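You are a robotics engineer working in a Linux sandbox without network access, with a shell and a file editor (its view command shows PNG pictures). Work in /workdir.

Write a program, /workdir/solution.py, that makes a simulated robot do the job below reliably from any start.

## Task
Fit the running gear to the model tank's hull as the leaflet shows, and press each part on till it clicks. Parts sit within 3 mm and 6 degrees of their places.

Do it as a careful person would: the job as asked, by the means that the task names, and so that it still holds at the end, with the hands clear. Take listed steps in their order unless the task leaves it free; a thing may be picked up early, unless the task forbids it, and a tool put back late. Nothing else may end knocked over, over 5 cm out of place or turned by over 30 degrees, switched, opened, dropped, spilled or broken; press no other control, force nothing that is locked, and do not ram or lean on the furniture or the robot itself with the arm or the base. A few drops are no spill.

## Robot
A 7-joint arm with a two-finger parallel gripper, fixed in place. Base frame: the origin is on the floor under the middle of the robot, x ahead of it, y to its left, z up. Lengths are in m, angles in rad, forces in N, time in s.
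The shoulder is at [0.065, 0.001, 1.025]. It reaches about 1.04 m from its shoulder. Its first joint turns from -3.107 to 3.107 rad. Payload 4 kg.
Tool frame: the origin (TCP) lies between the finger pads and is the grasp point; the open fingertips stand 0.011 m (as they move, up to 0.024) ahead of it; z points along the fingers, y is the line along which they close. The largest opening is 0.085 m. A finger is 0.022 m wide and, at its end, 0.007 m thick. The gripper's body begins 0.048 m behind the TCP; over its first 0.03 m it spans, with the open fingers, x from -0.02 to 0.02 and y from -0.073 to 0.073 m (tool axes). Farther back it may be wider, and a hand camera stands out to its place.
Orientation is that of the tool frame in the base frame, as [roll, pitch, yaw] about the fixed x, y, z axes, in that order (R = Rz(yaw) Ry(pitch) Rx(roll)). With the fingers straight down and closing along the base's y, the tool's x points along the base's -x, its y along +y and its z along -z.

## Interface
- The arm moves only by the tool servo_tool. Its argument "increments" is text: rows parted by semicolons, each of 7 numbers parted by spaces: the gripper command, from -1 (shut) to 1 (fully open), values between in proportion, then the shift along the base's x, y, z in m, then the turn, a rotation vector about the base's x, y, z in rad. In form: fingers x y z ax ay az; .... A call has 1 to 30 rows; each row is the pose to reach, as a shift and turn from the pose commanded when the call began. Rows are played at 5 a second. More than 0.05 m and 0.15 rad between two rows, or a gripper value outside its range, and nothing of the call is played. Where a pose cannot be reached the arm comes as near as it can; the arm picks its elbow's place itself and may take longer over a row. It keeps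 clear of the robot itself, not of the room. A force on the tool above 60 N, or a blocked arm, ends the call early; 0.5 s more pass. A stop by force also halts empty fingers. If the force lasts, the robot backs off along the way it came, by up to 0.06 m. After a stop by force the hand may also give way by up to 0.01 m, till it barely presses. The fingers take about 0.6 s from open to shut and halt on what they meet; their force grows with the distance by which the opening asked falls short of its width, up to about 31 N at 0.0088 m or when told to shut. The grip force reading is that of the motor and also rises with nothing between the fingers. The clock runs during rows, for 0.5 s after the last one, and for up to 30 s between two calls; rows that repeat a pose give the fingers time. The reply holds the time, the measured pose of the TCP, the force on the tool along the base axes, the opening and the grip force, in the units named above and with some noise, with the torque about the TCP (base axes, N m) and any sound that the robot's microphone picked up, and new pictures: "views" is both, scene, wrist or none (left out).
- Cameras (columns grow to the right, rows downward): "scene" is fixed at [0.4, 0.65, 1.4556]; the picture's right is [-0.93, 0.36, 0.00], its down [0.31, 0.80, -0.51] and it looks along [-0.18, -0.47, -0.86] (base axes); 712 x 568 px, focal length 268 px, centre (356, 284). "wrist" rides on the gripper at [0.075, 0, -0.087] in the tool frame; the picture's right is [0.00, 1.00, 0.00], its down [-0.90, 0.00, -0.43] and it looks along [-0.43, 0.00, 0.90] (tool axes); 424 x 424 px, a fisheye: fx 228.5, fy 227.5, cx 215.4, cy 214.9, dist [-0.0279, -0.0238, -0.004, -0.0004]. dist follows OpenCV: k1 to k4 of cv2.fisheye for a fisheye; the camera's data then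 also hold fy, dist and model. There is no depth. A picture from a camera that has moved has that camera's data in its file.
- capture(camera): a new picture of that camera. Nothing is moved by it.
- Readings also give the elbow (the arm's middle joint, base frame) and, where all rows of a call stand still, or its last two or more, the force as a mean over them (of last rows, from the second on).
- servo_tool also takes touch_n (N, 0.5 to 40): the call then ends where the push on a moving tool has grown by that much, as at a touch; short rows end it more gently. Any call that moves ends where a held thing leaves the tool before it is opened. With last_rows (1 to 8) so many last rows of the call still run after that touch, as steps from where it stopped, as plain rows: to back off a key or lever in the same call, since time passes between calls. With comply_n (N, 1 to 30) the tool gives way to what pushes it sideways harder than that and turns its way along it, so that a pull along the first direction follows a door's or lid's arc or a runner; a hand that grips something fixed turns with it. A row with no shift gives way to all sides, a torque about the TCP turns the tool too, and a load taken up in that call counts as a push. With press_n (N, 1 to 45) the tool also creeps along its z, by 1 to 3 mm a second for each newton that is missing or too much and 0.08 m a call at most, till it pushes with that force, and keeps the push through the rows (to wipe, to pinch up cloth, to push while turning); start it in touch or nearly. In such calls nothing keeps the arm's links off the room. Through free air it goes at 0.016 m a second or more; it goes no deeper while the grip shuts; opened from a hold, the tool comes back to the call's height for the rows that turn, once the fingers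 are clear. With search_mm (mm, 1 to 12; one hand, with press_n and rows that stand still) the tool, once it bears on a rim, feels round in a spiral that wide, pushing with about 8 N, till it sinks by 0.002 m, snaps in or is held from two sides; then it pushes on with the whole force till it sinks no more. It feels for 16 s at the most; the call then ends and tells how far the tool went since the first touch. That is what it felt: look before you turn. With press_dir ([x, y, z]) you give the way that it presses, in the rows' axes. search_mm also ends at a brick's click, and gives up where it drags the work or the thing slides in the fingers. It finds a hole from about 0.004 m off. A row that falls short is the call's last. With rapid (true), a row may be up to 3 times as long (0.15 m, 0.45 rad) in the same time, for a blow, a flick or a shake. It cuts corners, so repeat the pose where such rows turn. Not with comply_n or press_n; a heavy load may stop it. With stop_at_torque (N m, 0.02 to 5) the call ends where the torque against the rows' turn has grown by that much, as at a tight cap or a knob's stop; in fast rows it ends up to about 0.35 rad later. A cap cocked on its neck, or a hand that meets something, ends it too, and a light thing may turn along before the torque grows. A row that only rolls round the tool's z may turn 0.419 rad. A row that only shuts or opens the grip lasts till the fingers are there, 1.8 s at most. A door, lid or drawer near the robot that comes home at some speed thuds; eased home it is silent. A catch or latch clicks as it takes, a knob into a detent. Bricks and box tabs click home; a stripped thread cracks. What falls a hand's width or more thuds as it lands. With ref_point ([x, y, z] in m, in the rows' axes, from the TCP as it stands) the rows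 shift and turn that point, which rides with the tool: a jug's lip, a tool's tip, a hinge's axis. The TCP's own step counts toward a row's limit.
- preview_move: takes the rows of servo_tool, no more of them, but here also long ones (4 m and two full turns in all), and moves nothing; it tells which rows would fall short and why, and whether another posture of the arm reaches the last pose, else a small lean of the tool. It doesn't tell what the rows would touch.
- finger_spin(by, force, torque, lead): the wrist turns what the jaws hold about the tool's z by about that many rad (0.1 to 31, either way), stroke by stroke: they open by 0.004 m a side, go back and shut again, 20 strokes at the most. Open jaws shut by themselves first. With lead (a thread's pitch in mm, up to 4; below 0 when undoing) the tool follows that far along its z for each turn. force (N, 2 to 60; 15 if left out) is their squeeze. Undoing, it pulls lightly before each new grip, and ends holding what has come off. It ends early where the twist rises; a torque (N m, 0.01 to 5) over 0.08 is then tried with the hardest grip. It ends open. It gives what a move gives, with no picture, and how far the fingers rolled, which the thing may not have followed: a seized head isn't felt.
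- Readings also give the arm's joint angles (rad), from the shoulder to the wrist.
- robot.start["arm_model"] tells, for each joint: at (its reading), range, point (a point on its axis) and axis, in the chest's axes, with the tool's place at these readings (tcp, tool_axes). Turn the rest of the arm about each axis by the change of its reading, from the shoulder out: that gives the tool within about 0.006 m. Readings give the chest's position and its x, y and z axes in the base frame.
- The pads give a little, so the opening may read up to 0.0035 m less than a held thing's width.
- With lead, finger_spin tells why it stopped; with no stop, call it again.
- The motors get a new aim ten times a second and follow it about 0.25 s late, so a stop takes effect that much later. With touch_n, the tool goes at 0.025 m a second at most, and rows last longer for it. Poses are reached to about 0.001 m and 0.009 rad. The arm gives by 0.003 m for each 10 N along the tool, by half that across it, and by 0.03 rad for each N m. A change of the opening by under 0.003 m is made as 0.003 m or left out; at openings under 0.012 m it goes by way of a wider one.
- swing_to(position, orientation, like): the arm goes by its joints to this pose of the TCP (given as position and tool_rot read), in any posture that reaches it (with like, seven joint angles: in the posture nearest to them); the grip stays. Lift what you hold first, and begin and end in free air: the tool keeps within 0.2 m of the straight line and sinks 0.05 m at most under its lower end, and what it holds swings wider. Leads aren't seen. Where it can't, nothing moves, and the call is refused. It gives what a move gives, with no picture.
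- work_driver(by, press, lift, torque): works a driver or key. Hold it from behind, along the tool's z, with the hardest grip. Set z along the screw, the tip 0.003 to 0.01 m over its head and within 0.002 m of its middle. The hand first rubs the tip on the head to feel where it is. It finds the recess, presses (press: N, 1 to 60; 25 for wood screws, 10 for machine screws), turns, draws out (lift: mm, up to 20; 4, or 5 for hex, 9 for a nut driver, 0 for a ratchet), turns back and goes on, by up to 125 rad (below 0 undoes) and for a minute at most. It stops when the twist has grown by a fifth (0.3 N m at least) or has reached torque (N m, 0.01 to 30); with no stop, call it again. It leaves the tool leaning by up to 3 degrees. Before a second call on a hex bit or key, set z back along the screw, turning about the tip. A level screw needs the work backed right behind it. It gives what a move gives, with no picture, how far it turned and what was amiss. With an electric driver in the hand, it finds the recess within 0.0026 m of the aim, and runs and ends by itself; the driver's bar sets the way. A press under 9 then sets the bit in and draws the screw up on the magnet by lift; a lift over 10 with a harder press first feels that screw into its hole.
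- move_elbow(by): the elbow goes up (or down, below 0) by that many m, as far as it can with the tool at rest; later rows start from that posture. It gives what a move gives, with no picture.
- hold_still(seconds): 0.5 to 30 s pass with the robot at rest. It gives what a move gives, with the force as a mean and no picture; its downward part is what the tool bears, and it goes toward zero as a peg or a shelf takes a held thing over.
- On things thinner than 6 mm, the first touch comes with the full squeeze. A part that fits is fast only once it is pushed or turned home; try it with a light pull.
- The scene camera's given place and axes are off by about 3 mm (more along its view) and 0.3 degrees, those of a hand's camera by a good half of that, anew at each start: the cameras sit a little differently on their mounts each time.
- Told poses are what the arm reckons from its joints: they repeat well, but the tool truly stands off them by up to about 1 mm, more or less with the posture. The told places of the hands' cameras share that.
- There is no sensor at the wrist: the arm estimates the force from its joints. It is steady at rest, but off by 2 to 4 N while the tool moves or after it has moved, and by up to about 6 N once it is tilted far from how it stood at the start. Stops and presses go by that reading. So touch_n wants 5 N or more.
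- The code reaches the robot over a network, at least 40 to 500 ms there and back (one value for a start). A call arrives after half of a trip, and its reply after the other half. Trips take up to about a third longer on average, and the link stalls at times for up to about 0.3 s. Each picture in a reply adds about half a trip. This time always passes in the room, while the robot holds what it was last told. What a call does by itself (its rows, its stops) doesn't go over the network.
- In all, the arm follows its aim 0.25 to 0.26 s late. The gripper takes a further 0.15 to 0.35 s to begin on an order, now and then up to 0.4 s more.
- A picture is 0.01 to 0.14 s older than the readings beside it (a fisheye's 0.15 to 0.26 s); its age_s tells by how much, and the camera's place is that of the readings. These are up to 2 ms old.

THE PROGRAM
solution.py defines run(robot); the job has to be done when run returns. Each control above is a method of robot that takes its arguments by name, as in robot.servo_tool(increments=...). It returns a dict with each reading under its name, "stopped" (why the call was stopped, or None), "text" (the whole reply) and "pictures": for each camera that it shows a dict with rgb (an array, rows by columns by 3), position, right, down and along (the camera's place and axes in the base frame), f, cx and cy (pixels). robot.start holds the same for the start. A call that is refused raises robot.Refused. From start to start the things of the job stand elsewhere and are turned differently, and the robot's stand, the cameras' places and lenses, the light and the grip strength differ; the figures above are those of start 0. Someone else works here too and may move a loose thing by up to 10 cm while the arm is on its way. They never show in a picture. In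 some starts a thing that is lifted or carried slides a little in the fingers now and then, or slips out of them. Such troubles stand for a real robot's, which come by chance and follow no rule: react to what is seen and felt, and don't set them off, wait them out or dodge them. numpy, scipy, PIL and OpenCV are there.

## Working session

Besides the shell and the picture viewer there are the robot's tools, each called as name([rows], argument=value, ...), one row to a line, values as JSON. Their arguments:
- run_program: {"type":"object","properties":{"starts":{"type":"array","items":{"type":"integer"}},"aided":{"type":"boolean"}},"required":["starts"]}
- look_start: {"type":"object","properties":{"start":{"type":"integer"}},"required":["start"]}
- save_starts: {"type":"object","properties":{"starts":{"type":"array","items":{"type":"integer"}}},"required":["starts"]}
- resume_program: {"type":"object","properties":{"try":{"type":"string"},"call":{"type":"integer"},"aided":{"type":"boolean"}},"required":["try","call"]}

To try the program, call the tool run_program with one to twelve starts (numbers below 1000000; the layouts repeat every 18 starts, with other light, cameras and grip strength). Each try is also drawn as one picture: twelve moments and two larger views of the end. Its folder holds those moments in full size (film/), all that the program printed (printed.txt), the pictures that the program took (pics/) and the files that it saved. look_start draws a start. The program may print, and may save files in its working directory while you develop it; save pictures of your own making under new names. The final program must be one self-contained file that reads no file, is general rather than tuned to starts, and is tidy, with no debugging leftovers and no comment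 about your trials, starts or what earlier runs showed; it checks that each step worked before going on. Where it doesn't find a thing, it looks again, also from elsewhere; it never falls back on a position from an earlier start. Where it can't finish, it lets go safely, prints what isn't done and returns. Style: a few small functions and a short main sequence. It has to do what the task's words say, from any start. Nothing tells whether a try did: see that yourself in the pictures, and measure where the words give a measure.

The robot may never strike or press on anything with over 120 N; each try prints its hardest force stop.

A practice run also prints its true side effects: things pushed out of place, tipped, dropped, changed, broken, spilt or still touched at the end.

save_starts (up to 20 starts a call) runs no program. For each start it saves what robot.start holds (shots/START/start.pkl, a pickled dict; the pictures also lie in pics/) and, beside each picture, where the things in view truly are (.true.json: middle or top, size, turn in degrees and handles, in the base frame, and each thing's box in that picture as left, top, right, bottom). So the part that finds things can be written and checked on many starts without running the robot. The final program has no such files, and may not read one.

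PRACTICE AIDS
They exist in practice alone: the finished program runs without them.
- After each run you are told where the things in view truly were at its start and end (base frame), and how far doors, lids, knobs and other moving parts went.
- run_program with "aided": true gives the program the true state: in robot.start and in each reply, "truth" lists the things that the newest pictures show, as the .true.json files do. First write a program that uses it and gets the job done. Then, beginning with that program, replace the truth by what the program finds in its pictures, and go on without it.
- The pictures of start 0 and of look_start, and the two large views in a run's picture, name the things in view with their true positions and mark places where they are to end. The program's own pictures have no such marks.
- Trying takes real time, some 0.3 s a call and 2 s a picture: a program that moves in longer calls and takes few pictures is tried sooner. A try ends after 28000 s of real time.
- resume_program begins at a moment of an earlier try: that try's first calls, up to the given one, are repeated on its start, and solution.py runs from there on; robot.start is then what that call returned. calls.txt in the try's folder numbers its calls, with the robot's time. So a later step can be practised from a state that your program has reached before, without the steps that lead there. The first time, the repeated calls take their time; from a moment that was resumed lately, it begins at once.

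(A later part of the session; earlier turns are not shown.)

run_program(starts=[0,1,2,3,4,5,6,8,9,13,16,17], aided=true)

```text
start 0: the program ran to its end; ended at 721 s after 386 calls; force stops 0; side effects: none; picture: runs/019_start0/film.png
truly, at the start (base frame, m): inner road wheel middle [0.299, 0.61, 0.763], turned -45.0 degrees; outer road wheel middle [0.634, 0.33, 0.759], turned 175.0 degrees; inner road wheel middle [0.251, 0.67, 0.763], turned -45.0 degrees; outer road wheel middle [0.537, 0.141, 0.759], turned -120.0 degrees; inner road wheel middle [0.243, 0.554, 0.763], turned -45.0 degrees; outer road wheel middle [0.472, 0.207, 0.759], turned 176.0 degrees; inner road wheel middle [0.194, 0.613, 0.763], turned -45.0 degrees; outer road wheel middle [0.711, 0.276, 0.759], turned -121.0 degrees; idler wheel middle [0.144, 0.544, 0.757], turned 110.0 degrees; final drive housing middle [0.56, 0.215, 0.764], turned 138.0 degrees; drive sprocket middle [0.341, 0.402, 0.761], turned 42.0 degrees; sprocket hub cover middle [0.317, 0.339, 0.757], turned 113.0 degrees
truly, at the end (base frame, m): inner road wheel middle [0.385, 0.455, 0.851], turned -75.0 degrees; outer road wheel middle [0.634, 0.33, 0.759], turned 175.0 degrees; inner road wheel middle [0.346, 0.494, 0.852], turned -45.0 degrees; outer road wheel middle [0.538, 0.142, 0.759], turned -120.0 degrees; inner road wheel middle [0.243, 0.554, 0.763], turned -45.0 degrees; outer road wheel middle [0.472, 0.208, 0.759], turned 176.0 degrees; inner road wheel middle [0.195, 0.614, 0.763], turned -45.0 degrees; outer road wheel middle [0.711, 0.277, 0.759], turned -121.0 degrees; idler wheel middle [0.144, 0.544, 0.757], turned 110.0 degrees; final drive housing middle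 [0.561, 0.217, 0.761], turned 139.0 degrees; drive sprocket middle [0.341, 0.402, 0.761], turned 42.0 degrees; sprocket hub cover middle [0.318, 0.339, 0.757], turned 113.0 degrees; tank hull middle [0.44, 0.44, 0.809], turned -45.0 degrees; tank project board middle [0.407, 0.407, 0.752], turned -45.0 degrees; tank leaflet middle [0.679, 0.567, 0.873], turned -53.0 degrees
inner road wheel: DROP 1 at call 53
inner road wheel: it has slipped out
inner road wheel: it has slipped out
inner road wheel: it has slipped out
inner road wheel: it has slipped out
inner road wheel: it has slipped out
inner road wheel: it has slipped out
inner road wheel: it has slipped out
Stopped: the inner road wheel would not go on. Not fitted: inner road wheel, inner road wheel, inner road wheel, outer road wheel, outer road wheel, outer road wheel, outer road wheel, idler wheel, final drive housing, drive sprocket, sprocket hub cover
clock 720.8 calls 379

start 1: the program ran to its end; ended at 1164 s after 591 calls; force stops 0; side effects: none; picture: runs/019_start1/film.png
truly, at the start (base frame, m): inner road wheel middle [0.193, 0.575, 0.763], turned -45.0 degrees; outer road wheel middle [0.525, 0.282, 0.763], turned -66.0 degrees; inner road wheel middle [0.145, 0.634, 0.763], turned -45.0 degrees; outer road wheel middle [0.603, 0.251, 0.759], turned -21.0 degrees; inner road wheel middle [0.136, 0.518, 0.763], turned -45.0 degrees; outer road wheel middle [0.374, 0.166, 0.759], turned -1.0 degrees; inner road wheel middle [0.088, 0.578, 0.763], turned -45.0 degrees; outer road wheel middle [0.441, 0.098, 0.759], turned 24.0 degrees; idler wheel middle [0.2, 0.689, 0.752], turned -66.0 degrees; final drive housing middle [0.033, 0.449, 0.761], turned 122.0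 degrees; drive sprocket middle [0.236, 0.267, 0.761], turned -137.0 degrees; sprocket hub cover middle [0.443, 0.182, 0.757], turned -42.0 degrees; tank hull middle [0.333, 0.404, 0.809], turned -45.0 degrees; tank project board middle [0.301, 0.371, 0.752], turned -45.0 degrees
truly, at the end (base frame, m): inner road wheel middle [0.279, 0.42, 0.852], turned -55.0 degrees; outer road wheel middle [0.338, 0.36, 0.868], turned -92.0 degrees; inner road wheel middle [0.239, 0.459, 0.852], turned -54.0 degrees; outer road wheel middle [0.259, 0.439, 0.868], turned -6.0 degrees; inner road wheel middle [0.318, 0.38, 0.852], turned -110.0 degrees; outer road wheel middle [0.378, 0.321, 0.868], turned -6.0 degrees; inner road wheel middle [0.358, 0.34, 0.852], turned 44.0 degrees; outer road wheel middle [0.298, 0.4, 0.868], turned 39.0 degrees; idler wheel middle [0.146, 0.583, 0.757], turned -83.0 degrees; final drive housing middle [0.033, 0.45, 0.761], turned 122.0 degrees; drive sprocket middle [0.236, 0.268, 0.761], turned -137.0 degrees; sprocket hub cover middle [0.443, 0.182, 0.757], turned -42.0 degrees; tank hull middle [0.333, 0.405, 0.809], turned -45.0 degrees; tank project board middle [0.301, 0.372, 0.752], turned -45.0 degrees
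inner road wheel: DROP 3 at call 96
outer road wheel: DROP 6 at call 194
idler wheel: DROP 8 at call 284
idler wheel: it has slipped out
idler wheel: it does not click
idler wheel: it does not click
idler wheel: it does not click
idler wheel: it does not click
idler wheel: it has slipped out
idler wheel: it does not click
Stopped: the idler wheel would not go on. Not fitted: idler wheel, final drive housing, drive sprocket, sprocket hub cover
clock 1164.0 calls 589

start 2: the program ran to its end; ended at 833 s after 416 calls; force stops 1, the hardest at 60 N; side effects: none; picture: runs/019_start2/film.png
truly, at the start (base frame, m): inner road wheel middle [0.693, 0.22, 0.763], turned -90.0 degrees; outer road wheel middle [0.758, -0.216, 0.759], turned 13.0 degrees; inner road wheel middle [0.701, 0.296, 0.763], turned -90.0 degrees; outer road wheel middle [0.699, -0.324, 0.761], turned 93.0 degrees; inner road wheel middle [0.613, 0.22, 0.763], turned -90.0 degrees; outer road wheel middle [0.761, -0.3, 0.759], turned 89.0 degrees; inner road wheel middle [0.621, 0.296, 0.763], turned -90.0 degrees; outer road wheel middle [0.621, -0.296, 0.766], turned -90.0 degrees; idler wheel middle [0.551, 0.079, 0.757], turned -80.0 degrees; final drive housing middle [0.535, 0.283, 0.761], turned 98.0 degrees; drive sprocket middle [0.473, -0.203, 0.757], turned -114.0 degrees; sprocket hub cover middle [0.527, -0.293, 0.757], turned -2.0 degrees; tank hull middle [0.671, 0.0, 0.809], turned -90.0 degrees; tank project board middle [0.625, 0.0, 0.752], turned -90.0 degrees
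truly, at the end (base frame, m): inner road wheel middle [0.644, 0.049, 0.851], turned -169.0 degrees; outer road wheel middle [0.759, -0.216, 0.759], turned 13.0 degrees; inner road wheel middle [0.644, 0.105, 0.852], turned -168.0 degrees; outer road wheel middle [0.7, -0.325, 0.761], turned 93.0 degrees; inner road wheel middle [0.614, 0.22, 0.763], turned -90.0 degrees; outer road wheel middle [0.762, -0.3, 0.759], turned 88.0 degrees; inner road wheel middle [0.622, 0.296, 0.763], turned -90.0 degrees; outer road wheel middle [0.622, -0.296, 0.766], turned -90.0 degrees; idler wheel middle [0.548, 0.075, 0.757], turned -78.0 degrees; final drive housing middle [0.536, 0.283, 0.761], turned 98.0 degrees; drive sprocket middle [0.473, -0.203, 0.757], turned -114.0 degrees; sprocket hub cover middle [0.528, -0.293, 0.757], turned -2.0 degrees; tank hull middle [0.672, 0.0, 0.809], turned -90.0 degrees; tank project board middle [0.626, 0.0, 0.752], turned -90.0 degrees; tank leaflet middle [0.977, 0.078, 0.873], turned -74.0 degrees
inner road wheel: it has slipped out
inner road wheel: DROP 1 at call 84
inner road wheel: it has slipped out
inner road wheel: it has slipped out
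inner road wheel: it has slipped out
inner road wheel: it has slipped out
inner road wheel: it has slipped out
inner road wheel: it has slipped out
inner road wheel: it has slipped out
Stopped: the inner road wheel would not go on. Not fitted: inner road wheel, inner road wheel, inner road wheel, outer road wheel, outer road wheel, outer road wheel, outer road wheel, idler wheel, final drive housing, drive sprocket, sprocket hub cover
clock 832.5 calls 408

start 3: the program ran to its end; ended at 977 s after 509 calls; force stops 0; side effects: none; picture: runs/019_start3/film.png
truly, at the start (base frame, m): inner road wheel middle [0.228, 0.54, 0.763], turned -45.0 degrees; outer road wheel middle [0.54, 0.228, 0.766], turned -45.0 degrees; inner road wheel middle [0.18, 0.599, 0.763], turned -45.0 degrees; outer road wheel middle [0.514, 0.034, 0.756], turned -107.0 degrees; inner road wheel middle [0.172, 0.483, 0.763], turned -45.0 degrees; outer road wheel middle [0.291, 0.195, 0.759], turned -136.0 degrees; inner road wheel middle [0.124, 0.542, 0.763], turned -45.0 degrees; outer road wheel middle [0.648, 0.209, 0.759], turned -7.0 degrees; idler wheel middle [0.218, 0.648, 0.757], turned -108.0 degrees; final drive housing middle [0.291, 0.294, 0.761], turned -20.0 degrees; drive sprocket middle [0.167, 0.33, 0.761], turned 82.0 degrees; sprocket hub cover middle [0.58, 0.132, 0.757], turned 90.0 degrees; tank hull middle [0.368, 0.368, 0.809], turned -45.0 degrees; tank project board middle [0.336, 0.336, 0.752], turned -45.0 degrees
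truly, at the end (base frame, m): inner road wheel middle [0.314, 0.384, 0.852], turned 18.0 degrees; outer road wheel middle [0.334, 0.364, 0.868], turned -55.0 degrees; inner road wheel middle [0.275, 0.423, 0.852], turned -95.0 degrees; outer road wheel middle [0.413, 0.285, 0.868], turned -89.0 degrees; inner road wheel middle [0.354, 0.344, 0.852], turned -55.0 degrees; outer road wheel middle [0.374, 0.324, 0.868], turned -29.0 degrees; inner road wheel middle [0.393, 0.304, 0.852], turned -60.0 degrees; outer road wheel middle [0.294, 0.403, 0.868], turned -11.0 degrees; idler wheel middle [0.27, 0.473, 0.856], turned -108.0 degrees; final drive housing middle [0.466, 0.238, 0.761], turned 18.0 degrees; drive sprocket middle [0.167, 0.33, 0.761], turned 82.0 degrees; sprocket hub cover middle [0.58, 0.132, 0.757], turned 90.0 degrees; tank hull middle [0.369, 0.369, 0.809], turned -45.0 degrees; tank project board middle [0.336, 0.336, 0.752], turned -45.0 degrees; tank leaflet middle [0.595, 0.566, 0.873], turned -61.0 degrees
truly, parts that move: brown carton left wall turns from 90 (shut) to 0 (open) degrees: 2 at the start, 2 to 2 on the way, 2 at the end; brown carton left top flap turns from 90 (shut) to 0 (open) degrees: 0 at the start, 0 to 0 on the way, 0 at the end; brown carton left bottom flap turns from 90 (shut) to 0 (open) degrees: 0 at the start, 0 to 0 on the way, 0 at the end
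inner road wheel: DROP 1 at call 55
outer road wheel: DROP 6 at call 195
final drive housing: DROP 9 at call 340
final drive housing: the fingers missed it
final drive housing: there is no room to grip it
final drive housing: there is no room to grip it
final drive housing: there is no room to grip it
final drive housing: there is no room to grip it
final drive housing: there is no room to grip it
final drive housing: there is no room to grip it
Stopped: the final drive housing would not go on. Not fitted: final drive housing, drive sprocket, sprocket hub cover
clock 976.6 calls 509

start 4: the program ran to its end; ended at 1391 s after 672 calls; force stops 0; side effects: tk idler on the floor; picture: runs/019_start4/film.png
truly, at the start (base frame, m): inner road wheel middle [0.228, 0.54, 0.763], turned -45.0 degrees; outer road wheel middle [0.54, 0.228, 0.766], turned -45.0 degrees; inner road wheel middle [0.18, 0.599, 0.763], turned -45.0 degrees; outer road wheel middle [0.514, 0.033, 0.756], turned -17.0 degrees; inner road wheel middle [0.172, 0.483, 0.763], turned -45.0 degrees; outer road wheel middle [0.312, 0.276, 0.759], turned 85.0 degrees; inner road wheel middle [0.124, 0.542, 0.763], turned -45.0 degrees; outer road wheel middle [0.571, 0.111, 0.759], turned -150.0 degrees; idler wheel middle [0.327, 0.139, 0.755], turned -50.0 degrees; final drive housing middle [0.131, 0.4, 0.761], turned -86.0 degrees; drive sprocket middle [0.423, 0.113, 0.761], turned -120.0 degrees; sprocket hub cover middle [0.213, 0.265, 0.757], turned 178.0 degrees; tank hull middle [0.368, 0.368, 0.809], turned -45.0 degrees; tank project board middle [0.336, 0.336, 0.752], turned -45.0 degrees
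truly, at the end (base frame, m): inner road wheel middle [0.354, 0.344, 0.852], turned -55.0 degrees; outer road wheel middle [0.294, 0.403, 0.868], turned -55.0 degrees; inner road wheel middle [0.274, 0.423, 0.852], turned -50.0 degrees; outer road wheel middle [0.413, 0.284, 0.868], turned 3.0 degrees; inner road wheel middle [0.314, 0.383, 0.852], turned -55.0 degrees; outer road wheel middle [0.334, 0.364, 0.868], turned 170.0 degrees; inner road wheel middle [0.393, 0.304, 0.852], turned -65.0 degrees; outer road wheel middle [0.373, 0.324, 0.868], turned -107.0 degrees; final drive housing middle [0.131, 0.4, 0.761], turned -86.0 degrees; drive sprocket middle [0.423, 0.113, 0.761], turned -120.0 degrees; sprocket hub cover middle [0.213, 0.265, 0.757], turned 178.0 degrees; tank hull middle [0.368, 0.369, 0.809], turned -45.0 degrees; tank project board middle [0.336, 0.336, 0.752], turned -45.0 degrees; tank leaflet middle [0.57, 0.576, 0.873], turned -50.0 degrees
truly, parts that move: brown carton left wall turns from 90 (shut) to 0 (open) degrees: 2 at the start, 2 to 2 on the way, 2 at the end; brown carton left bottom flap turns from 90 (shut) to 0 (open) degrees: 0 at the start, 0 to 0 on the way, 0 at the end; brown carton front bottom flap turns from 90 (shut) to 0 (open) degrees: 0 at the start, 0 to 0 on the way, 0 at the end; brown carton left top flap turns from 90 (shut) to 0 (open) degrees: 0 at the start, 0 to 0 on the way, 0 at the end
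inner road wheel: DROP 0 at call 32
inner road wheel: there is no room to grip it
inner road wheel: there is no room to grip it
inner road wheel: there is no room to grip it
inner road wheel: there is no room to grip it
inner road wheel: it has moved
inner road wheel: there is no room to grip it
outer road wheel: DROP 6 at call 331
idler wheel: DROP 8 at call 422
idler wheel: it has moved
idler wheel: it has moved
idler wheel: there is no room to grip it
idler wheel: there is no room to grip it
idler wheel: it has moved
idler wheel: there is no room to grip it
idler wheel: there is no room to grip it
Stopped: the idler wheel would not go on. Not fitted: idler wheel, final drive housing, drive sprocket, sprocket hub cover
clock 1391.1 calls 672

start 5: the program ran to its end; ended at 574 s after 281 calls; force stops 0; side effects: none; picture: runs/019_start5/film.png
truly, at the start (base frame, m): inner road wheel middle [0.228, 0.54, 0.763], turned -45.0 degrees; outer road wheel middle [0.559, 0.327, 0.755], turned -29.0 degrees; inner road wheel middle [0.18, 0.599, 0.763], turned -45.0 degrees; outer road wheel middle [0.476, 0.037, 0.759], turned -149.0 degrees; inner road wheel middle [0.172, 0.483, 0.763], turned -45.0 degrees; outer road wheel middle [0.424, 0.115, 0.759], turned -16.0 degrees; inner road wheel middle [0.124, 0.542, 0.763], turned -45.0 degrees; outer road wheel middle [0.639, 0.15, 0.755], turned 62.0 degrees; idler wheel middle [0.066, 0.506, 0.757], turned 81.0 degrees; final drive housing middle [0.397, 0.186, 0.764], turned 155.0 degrees; drive sprocket middle [0.312, 0.244, 0.768], turned -45.0 degrees; sprocket hub cover middle [0.503, 0.095, 0.757], turned -118.0 degrees; tank hull middle [0.368, 0.368, 0.809], turned -45.0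 degrees; tank project board middle [0.336, 0.336, 0.752], turned -45.0 degrees; tank leaflet middle [0.654, 0.494, 0.873], turned -57.0 degrees
truly, at the end (base frame, m): inner road wheel middle [0.314, 0.383, 0.852], turned -55.0 degrees; outer road wheel middle [0.559, 0.328, 0.755], turned -29.0 degrees; inner road wheel middle [0.274, 0.423, 0.852], turned -55.0 degrees; outer road wheel middle [0.476, 0.037, 0.759], turned -149.0 degrees; inner road wheel middle [0.354, 0.344, 0.852], turned -105.0 degrees; outer road wheel middle [0.424, 0.115, 0.759], turned -16.0 degrees; inner road wheel middle [0.357, 0.243, 0.756], turned 110.0 degrees; outer road wheel middle [0.639, 0.15, 0.755], turned 62.0 degrees; idler wheel middle [0.067, 0.506, 0.757], turned 81.0 degrees; final drive housing middle [0.397, 0.186, 0.764], turned 155.0 degrees; drive sprocket middle [0.312, 0.244, 0.768], turned -46.0 degrees; sprocket hub cover middle [0.503, 0.095, 0.757], turned -118.0 degrees; tank hull middle [0.368, 0.368, 0.809], turned -45.0 degrees; tank project board middle [0.336, 0.336, 0.752], turned -45.0 degrees
inner road wheel: DROP 3 at call 95
inner road wheel: there is no room to grip it
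inner road wheel: there is no room to grip it
inner road wheel: there is no room to grip it
inner road wheel: there is no room to grip it
inner road wheel: there is no room to grip it
inner road wheel: there is no room to grip it
inner road wheel: there is no room to grip it
inner road wheel: there is no room to grip it
Stopped: the inner road wheel would not go on. Not fitted: inner road wheel, outer road wheel, outer road wheel, outer road wheel, outer road wheel, idler wheel, final drive housing, drive sprocket, sprocket hub cover
clock 573.7 calls 281

start 6: the program ran to its end; ended at 954 s after 503 calls; force stops 0; side effects: none; picture: runs/019_start6/film.png
truly, at the start (base frame, m): inner road wheel middle [0.299, 0.61, 0.763], turned -45.0 degrees; outer road wheel middle [0.64, 0.312, 0.759], turned -154.0 degrees; inner road wheel middle [0.251, 0.67, 0.763], turned -45.0 degrees; outer road wheel middle [0.536, 0.158, 0.759], turned -62.0 degrees; inner road wheel middle [0.243, 0.554, 0.763], turned -45.0 degrees; outer road wheel middle [0.593, 0.21, 0.763], turned 141.0 degrees; inner road wheel middle [0.194, 0.613, 0.763], turned -45.0 degrees; outer road wheel middle [0.687, 0.223, 0.759], turned 123.0 degrees; idler wheel middle [0.463, 0.243, 0.757], turned 99.0 degrees; final drive housing middle [0.109, 0.572, 0.761], turned -121.0 degrees; drive sprocket middle [0.215, 0.412, 0.761], turned 40.0 degrees; sprocket hub cover middle [0.315, 0.436, 0.757], turned 32.0 degrees; tank hull middle [0.439, 0.439, 0.809], turned -45.0 degrees; tank project board middle [0.407, 0.407, 0.752], turned -45.0 degrees
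truly, at the end (base frame, m): inner road wheel middle [0.385, 0.454, 0.852], turned -56.0 degrees; outer road wheel middle [0.405, 0.434, 0.868], turned 179.0 degrees; inner road wheel middle [0.345, 0.494, 0.852], turned 7.0 degrees; outer road wheel middle [0.365, 0.474, 0.868], turned -66.0 degrees; inner road wheel middle [0.424, 0.415, 0.852], turned -56.0 degrees; outer road wheel middle [0.484, 0.355, 0.868], turned 135.0 degrees; inner road wheel middle [0.464, 0.375, 0.852], turned -60.0 degrees; outer road wheel middle [0.444, 0.395, 0.868], turned -25.0 degrees; idler wheel middle [0.34, 0.544, 0.856], turned 85.0 degrees; final drive housing middle [0.336, 0.412, 0.761], turned -12.0 degrees; drive sprocket middle [0.215, 0.412, 0.761], turned 40.0 degrees; sprocket hub cover middle [0.313, 0.439, 0.757], turned 31.0 degrees; tank hull middle [0.439, 0.439, 0.809], turned -45.0 degrees; tank project board middle [0.407, 0.407, 0.752], turned -45.0 degrees
truly, parts that move: brown carton left bottom flap turns from 90 (shut) to 0 (open) degrees: 0 at the start, 0 to 0 on the way, 0 at the end; brown carton left wall turns from 90 (shut) to 0 (open) degrees: 2 at the start, 2 to 2 on the way, 2 at the end; brown carton front bottom flap turns from 90 (shut) to 0 (open) degrees: 0 at the start, 0 to 0 on the way, 0 at the end; brown carton left top flap turns from 90 (shut) to 0 (open) degrees: 0 at the start, 0 to 0 on the way, 0 at the end
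inner road wheel: DROP 0 at call 32
outer road wheel: it has slipped out
outer road wheel: DROP 6 at call 222
final drive housing: DROP 9 at call 316
final drive housing: there is no room to grip it
final drive housing: there is no room to grip it
final drive housing: there is no room to grip it
final drive housing: there is no room to grip it
final drive housing: there is no room to grip it
final drive housing: there is no room to grip it
final drive housing: there is no room to grip it
final drive housing: there is no room to grip it
Stopped: the final drive housing would not go on. Not fitted: final drive housing, drive sprocket, sprocket hub cover
clock 953.9 calls 502

start 8: the program ran to its end; ended at 1478 s after 675 calls; force stops 0; side effects: none; picture: runs/019_start8/film.png
truly, at the start (base frame, m): inner road wheel middle [0.493, 0.22, 0.763], turned -90.0 degrees; outer road wheel middle [0.493, -0.22, 0.766], turned -90.0 degrees; inner road wheel middle [0.501, 0.296, 0.763], turned -90.0 degrees; outer road wheel middle [0.552, -0.301, 0.759], turned -155.0 degrees; inner road wheel middle [0.413, 0.22, 0.763], turned -90.0 degrees; outer road wheel middle [0.323, -0.104, 0.759], turned 117.0 degrees; inner road wheel middle [0.421, 0.296, 0.763], turned -90.0 degrees; outer road wheel middle [0.397, -0.28, 0.763], turned -109.0 degrees; idler wheel middle [0.296, 0.138, 0.757], turned -151.0 degrees; final drive housing middle [0.315, 0.057, 0.761], turned 89.0 degrees; drive sprocket middle [0.291, -0.173, 0.761], turned 103.0 degrees; sprocket hub cover middle [0.327, -0.273, 0.757], turned -146.0 degrees; tank hull middle [0.471, 0.0, 0.809], turned -90.0 degrees; tank project board middle [0.425, 0.0, 0.752], turned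 -90.0 degrees
truly, at the end (base frame, m): inner road wheel middle [0.443, 0.049, 0.852], turned 99.0 degrees; outer road wheel middle [0.443, 0.021, 0.868], turned -90.0 degrees; inner road wheel middle [0.443, 0.105, 0.852], turned -111.0 degrees; outer road wheel middle [0.443, 0.077, 0.868], turned -150.0 degrees; inner road wheel middle [0.443, -0.007, 0.852], turned -110.0 degrees; outer road wheel middle [0.201, 0.084, 0.054], turned 38.0 degrees; idler wheel middle [0.296, 0.138, 0.757], turned -151.0 degrees; final drive housing middle [0.315, 0.057, 0.761], turned 89.0 degrees; drive sprocket middle [0.291, -0.173, 0.761], turned 103.0 degrees; tank hull middle [0.471, 0.0, 0.809], turned -90.0 degrees; tank project board middle [0.425, 0.0, 0.752], turned -90.0 degrees
truly, parts that move: brown carton left wall turns from 90 (shut) to 0 (open) degrees: 2 at the start, 2 to 2 on the way, 2 at the end; brown carton left top flap turns from 90 (shut) to 0 (open) degrees: 0 at the start, 0 to 0 on the way, 0 at the end; brown carton left bottom flap turns from 90 (shut) to 0 (open) degrees: 0 at the start, 0 to 0 on the way, 0 at the end
inner road wheel: DROP 1 at call 53
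outer road wheel: DROP 6 at call 188
outer road wheel: it is nowhere in sight
outer road wheel: it is nowhere in sight
outer road wheel: it is nowhere in sight
outer road wheel: it is nowhere in sight
outer road wheel: it is nowhere in sight
outer road wheel: it is nowhere in sight
outer road wheel: it is nowhere in sight
outer road wheel: it is nowhere in sight
outer road wheel: it is nowhere in sight
Stopped: the outer road wheel would not go on. Not fitted: outer road wheel, idler wheel, final drive housing, drive sprocket, sprocket hub cover
clock 1477.4 calls 675

start 9: the program ran to its end; ended at 630 s after 334 calls; force stops 0; side effects: none; picture: runs/019_start9/film.png
truly, at the start (base frame, m): inner road wheel middle [0.493, 0.32, 0.763], turned -90.0 degrees; outer road wheel middle [0.502, -0.094, 0.763], turned -178.0 degrees; inner road wheel middle [0.501, 0.396, 0.763], turned -90.0 degrees; outer road wheel middle [0.391, -0.214, 0.759], turned 55.0 degrees; inner road wheel middle [0.413, 0.32, 0.763], turned -90.0 degrees; outer road wheel middle [0.371, -0.129, 0.759], turned 144.0 degrees; inner road wheel middle [0.421, 0.396, 0.763], turned -90.0 degrees; outer road wheel middle [0.297, -0.089, 0.759], turned -31.0 degrees; idler wheel middle [0.316, 0.201, 0.757], turned -22.0 degrees; final drive housing middle [0.274, 0.29, 0.757], turned 171.0 degrees; drive sprocket middle [0.278, 0.011, 0.758], turned 117.0 degrees; sprocket hub cover middle [0.376, 0.143, 0.757], turned -104.0 degrees; tank hull middle [0.471, 0.1, 0.809], turned -90.0 degrees; tank project board middle [0.425, 0.1, 0.752], turned -90.0 degrees; tank leaflet middle [0.723, 0.211, 0.873], turned -99.0 degrees
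truly, at the end (base frame, m): inner road wheel middle [0.493, 0.32, 0.763], turned -90.0 degrees; outer road wheel middle [0.502, -0.093, 0.763], turned -178.0 degrees; inner road wheel middle [0.443, 0.206, 0.851], turned 112.0 degrees; outer road wheel middle [0.391, -0.214, 0.759], turned 55.0 degrees; inner road wheel middle [0.413, 0.32, 0.763], turned -90.0 degrees; outer road wheel middle [0.371, -0.129, 0.759], turned 144.0 degrees; inner road wheel middle [0.421, 0.396, 0.763], turned -90.0 degrees; outer road wheel middle [0.297, -0.089, 0.759], turned -31.0 degrees; idler wheel middle [0.316, 0.201, 0.757], turned -22.0 degrees; final drive housing middle [0.274, 0.291, 0.757], turned 171.0 degrees; drive sprocket middle [0.278, 0.011, 0.758], turned 117.0 degrees; sprocket hub cover middle [0.376, 0.143, 0.757], turned -104.0 degrees; tank hull middle [0.471, 0.101, 0.809], turned -90.0 degrees; tank project board middle [0.425, 0.1, 0.752], turned -90.0 degrees; tank leaflet middle [0.723, 0.211, 0.873], turned -99.0 degrees
inner road wheel: DROP 0 at call 32
inner road wheel: it has slipped out
inner road wheel: it has slipped out
inner road wheel: it has slipped out
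inner road wheel: it has slipped out
inner road wheel: it has slipped out
inner road wheel: it has slipped out
Stopped: the inner road wheel would not go on. Not fitted: inner road wheel, inner road wheel, inner road wheel, inner road wheel, outer road wheel, outer road wheel, outer road wheel, outer road wheel, idler wheel, final drive housing, drive sprocket, sprocket hub cover
clock 630.4 calls 328

start 13: the program ran to its end; ended at 1112 s after 489 calls; force stops 0; side effects: none; picture: runs/019_start13/film.png
truly, at the start (base frame, m): inner road wheel middle [0.228, 0.61, 0.763], turned -45.0 degrees; outer road wheel middle [0.514, 0.451, 0.754], turned 113.0 degrees; inner road wheel middle [0.18, 0.67, 0.763], turned -45.0 degrees; outer road wheel middle [0.622, 0.235, 0.759], turned 128.0 degrees; inner road wheel middle [0.172, 0.554, 0.763], turned -45.0 degrees; outer road wheel middle [0.28, 0.327, 0.759], turned -18.0 degrees; inner road wheel middle [0.124, 0.613, 0.763], turned -45.0 degrees; outer road wheel middle [0.358, 0.191, 0.759], turned -90.0 degrees; idler wheel middle [0.076, 0.459, 0.754], turned -140.0 degrees; final drive housing middle [0.155, 0.369, 0.756], turned 108.0 degrees; drive sprocket middle [0.472, 0.163, 0.761], turned 118.0 degrees; sprocket hub cover middle [0.52, 0.282, 0.757], turned 35.0 degrees
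truly, at the end (base frame, m): inner road wheel middle [0.314, 0.454, 0.852], turned -56.0 degrees; outer road wheel middle [0.413, 0.355, 0.868], turned 75.0 degrees; inner road wheel middle [0.275, 0.494, 0.852], turned -51.0 degrees; outer road wheel middle [0.294, 0.474, 0.868], turned 62.0 degrees; inner road wheel middle [0.354, 0.415, 0.852], turned 51.0 degrees; outer road wheel middle [0.374, 0.395, 0.868], turned 2.0 degrees; inner road wheel middle [0.393, 0.375, 0.852], turned -60.0 degrees; outer road wheel middle [0.334, 0.434, 0.868], turned -65.0 degrees; idler wheel middle [0.27, 0.544, 0.856], turned 87.0 degrees; drive sprocket middle [0.472, 0.347, 0.86], turned 138.0 degrees; sprocket hub cover middle [0.472, 0.347, 0.87], turned 78.0 degrees; tank hull middle [0.369, 0.439, 0.809], turned -45.0 degrees; tank project board middle [0.336, 0.407, 0.752], turned -45.0 degrees; tank leaflet middle [0.525, 0.676, 0.873], turned -43.0 degrees
truly, parts that move: brown carton left wall turns from 90 (shut) to 0 (open) degrees: 2 at the start, 2 to 2 on the way, 2 at the end; brown carton left bottom flap turns from 90 (shut) to 0 (open) degrees: 0 at the start, 0 to 0 on the way, 0 at the end; brown carton left top flap turns from 90 (shut) to 0 (open) degrees: 0 at the start, 0 to 0 on the way, 0 at the end
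inner road wheel: DROP 2 at call 74
outer road wheel: DROP 4 at call 147
idler wheel: DROP 8 at call 260
final drive housing: DROP 9 at call 313
clock 1111.5 calls 489

start 16: the program ran to its end; ended at 673 s after 367 calls; force stops 1, the hardest at 60 N; side effects: none; picture: runs/019_start16/film.png
truly, at the start (base frame, m): inner road wheel middle [0.593, 0.22, 0.763], turned -90.0 degrees; outer road wheel middle [0.685, -0.128, 0.754], turned -17.0 degrees; inner road wheel middle [0.601, 0.296, 0.763], turned -90.0 degrees; outer road wheel middle [0.402, -0.247, 0.759], turned -66.0 degrees; inner road wheel middle [0.513, 0.22, 0.763], turned -90.0 degrees; outer road wheel middle [0.448, -0.078, 0.759], turned -127.0 degrees; inner road wheel middle [0.521, 0.296, 0.763], turned -90.0 degrees; outer road wheel middle [0.551, -0.224, 0.759], turned 98.0 degrees; idler wheel middle [0.45, 0.337, 0.754], turned 93.0 degrees; final drive housing middle [0.434, 0.213, 0.761], turned -82.0 degrees; drive sprocket middle [0.403, 0.107, 0.761], turned 175.0 degrees; sprocket hub cover middle [0.399, -0.187, 0.757], turned 43.0 degrees; tank hull middle [0.571, 0.0, 0.809], turned -90.0 degrees; tank project board middle [0.525, 0.0, 0.752], turned -90.0 degrees
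truly, at the end (base frame, m): inner road wheel middle [0.543, 0.049, 0.851], turned 139.0 degrees; outer road wheel middle [0.686, -0.128, 0.754], turned -17.0 degrees; inner road wheel middle [0.544, 0.105, 0.852], turned -91.0 degrees; outer road wheel middle [0.403, -0.247, 0.759], turned -66.0 degrees; inner road wheel middle [0.513, 0.22, 0.763], turned -90.0 degrees; outer road wheel middle [0.449, -0.077, 0.759], turned -127.0 degrees; inner road wheel middle [0.521, 0.296, 0.763], turned -90.0 degrees; outer road wheel middle [0.552, -0.224, 0.759], turned 98.0 degrees; idler wheel middle [0.45, 0.337, 0.754], turned 94.0 degrees; final drive housing middle [0.435, 0.213, 0.761], turned -82.0 degrees; drive sprocket middle [0.403, 0.107, 0.761], turned 175.0 degrees; sprocket hub cover middle [0.4, -0.187, 0.757], turned 43.0 degrees; tank hull middle [0.572, 0.0, 0.809], turned -90.0 degrees; tank project board middle [0.525, 0.0, 0.752], turned -90.0 degrees; tank leaflet middle [0.877, -0.015, 0.873], turned -89.0 degrees
truly, parts that move: brown carton left bottom flap turns from 90 (shut) to 0 (open) degrees: 0 at the start, 0 to 0 on the way, 0 at the end; brown carton left wall turns from 90 (shut) to 0 (open) degrees: 2 at the start, 2 to 2 on the way, 2 at the end; brown carton front bottom flap turns from 90 (shut) to 0 (open) degrees: 0 at the start, 0 to 0 on the way, 0 at the end; brown carton left top flap turns from 90 (shut) to 0 (open) degrees: 0 at the start, 0 to 0 on the way, 0 at the end
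inner road wheel: DROP 1 at call 53
inner road wheel: it has slipped out
inner road wheel: it has slipped out
inner road wheel: it does not click
inner road wheel: it has slipped out
inner road wheel: it does not click
inner road wheel: it has slipped out
inner road wheel: it has slipped out
Stopped: the inner road wheel would not go on. Not fitted: inner road wheel, inner road wheel, inner road wheel, outer road wheel, outer road wheel, outer road wheel, outer road wheel, idler wheel, final drive housing, drive sprocket, sprocket hub cover
clock 673.3 calls 362

start 17: the program ran to its end; ended at 1614 s after 725 calls; force stops 0; side effects: none; picture: runs/019_start17/film.png
truly, at the start (base frame, m): inner road wheel middle [0.228, 0.54, 0.763], turned -45.0 degrees; outer road wheel middle [0.58, 0.286, 0.759], turned 14.0 degrees; inner road wheel middle [0.18, 0.599, 0.763], turned -45.0 degrees; outer road wheel middle [0.587, 0.109, 0.756], turned 134.0 degrees; inner road wheel middle [0.172, 0.483, 0.763], turned -45.0 degrees; outer road wheel middle [0.286, 0.21, 0.759], turned -45.0 degrees; inner road wheel middle [0.124, 0.542, 0.763], turned -45.0 degrees; outer road wheel middle [0.415, 0.148, 0.759], turned 67.0 degrees; idler wheel middle [0.18, 0.409, 0.757], turned -56.0 degrees; final drive housing middle [0.25, 0.278, 0.761], turned -35.0 degrees; drive sprocket middle [0.491, 0.064, 0.761], turned 133.0 degrees; sprocket hub cover middle [0.105, 0.386, 0.757], turned 67.0 degrees; tank hull middle [0.368, 0.368, 0.809], turned -45.0 degrees; tank project board middle [0.336, 0.336, 0.752], turned -45.0 degrees
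truly, at the end (base frame, m): inner road wheel middle [0.314, 0.383, 0.852], turned -55.0 degrees; outer road wheel middle [0.334, 0.364, 0.868], turned 4.0 degrees; inner road wheel middle [0.274, 0.423, 0.852], turned -55.0 degrees; inner road wheel middle [0.354, 0.344, 0.852], turned -119.0 degrees; outer road wheel middle [0.294, 0.403, 0.868], turned -20.0 degrees; outer road wheel middle [0.374, 0.324, 0.868], turned 67.0 degrees; idler wheel middle [0.27, 0.473, 0.856], turned -61.0 degrees; drive sprocket middle [0.472, 0.277, 0.86], turned 144.0 degrees; tank hull middle [0.369, 0.369, 0.809], turned -45.0 degrees; tank project board middle [0.336, 0.336, 0.752], turned -45.0 degrees; tank leaflet middle [0.549, 0.601, 0.873], turned -39.0 degrees
truly, parts that move: brown carton left top flap turns from 90 (shut) to 0 (open) degrees: 0 at the start, 0 to 0 on the way, 0 at the end; brown carton left bottom flap turns from 90 (shut) to 0 (open) degrees: 0 at the start, 0 to 0 on the way, 0 at the end; brown carton left wall turns from 90 (shut) to 0 (open) degrees: 2 at the start, 2 to 2 on the way, 2 at the end; brown carton front bottom flap turns from 90 (shut) to 0 (open) degrees: 0 at the start, 0 to 0 on the way, 0 at the end
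inner road wheel: DROP 2 at call 74
inner road wheel: it has moved
outer road wheel: it has moved
outer road wheel: DROP 7 at call 265
drive sprocket: DROP 10 at call 377
sprocket hub cover: DROP 11 at call 435
sprocket hub cover: there is no room to grip it
sprocket hub cover: it is nowhere in sight
sprocket hub cover: there is no room to grip it
sprocket hub cover: it is nowhere in sight
sprocket hub cover: it is nowhere in sight
sprocket hub cover: there is no room to grip it
sprocket hub cover: it is nowhere in sight
sprocket hub cover: there is no room to grip it
Stopped: the sprocket hub cover would not go on. Not fitted: sprocket hub cover
clock 1613.7 calls 725
```

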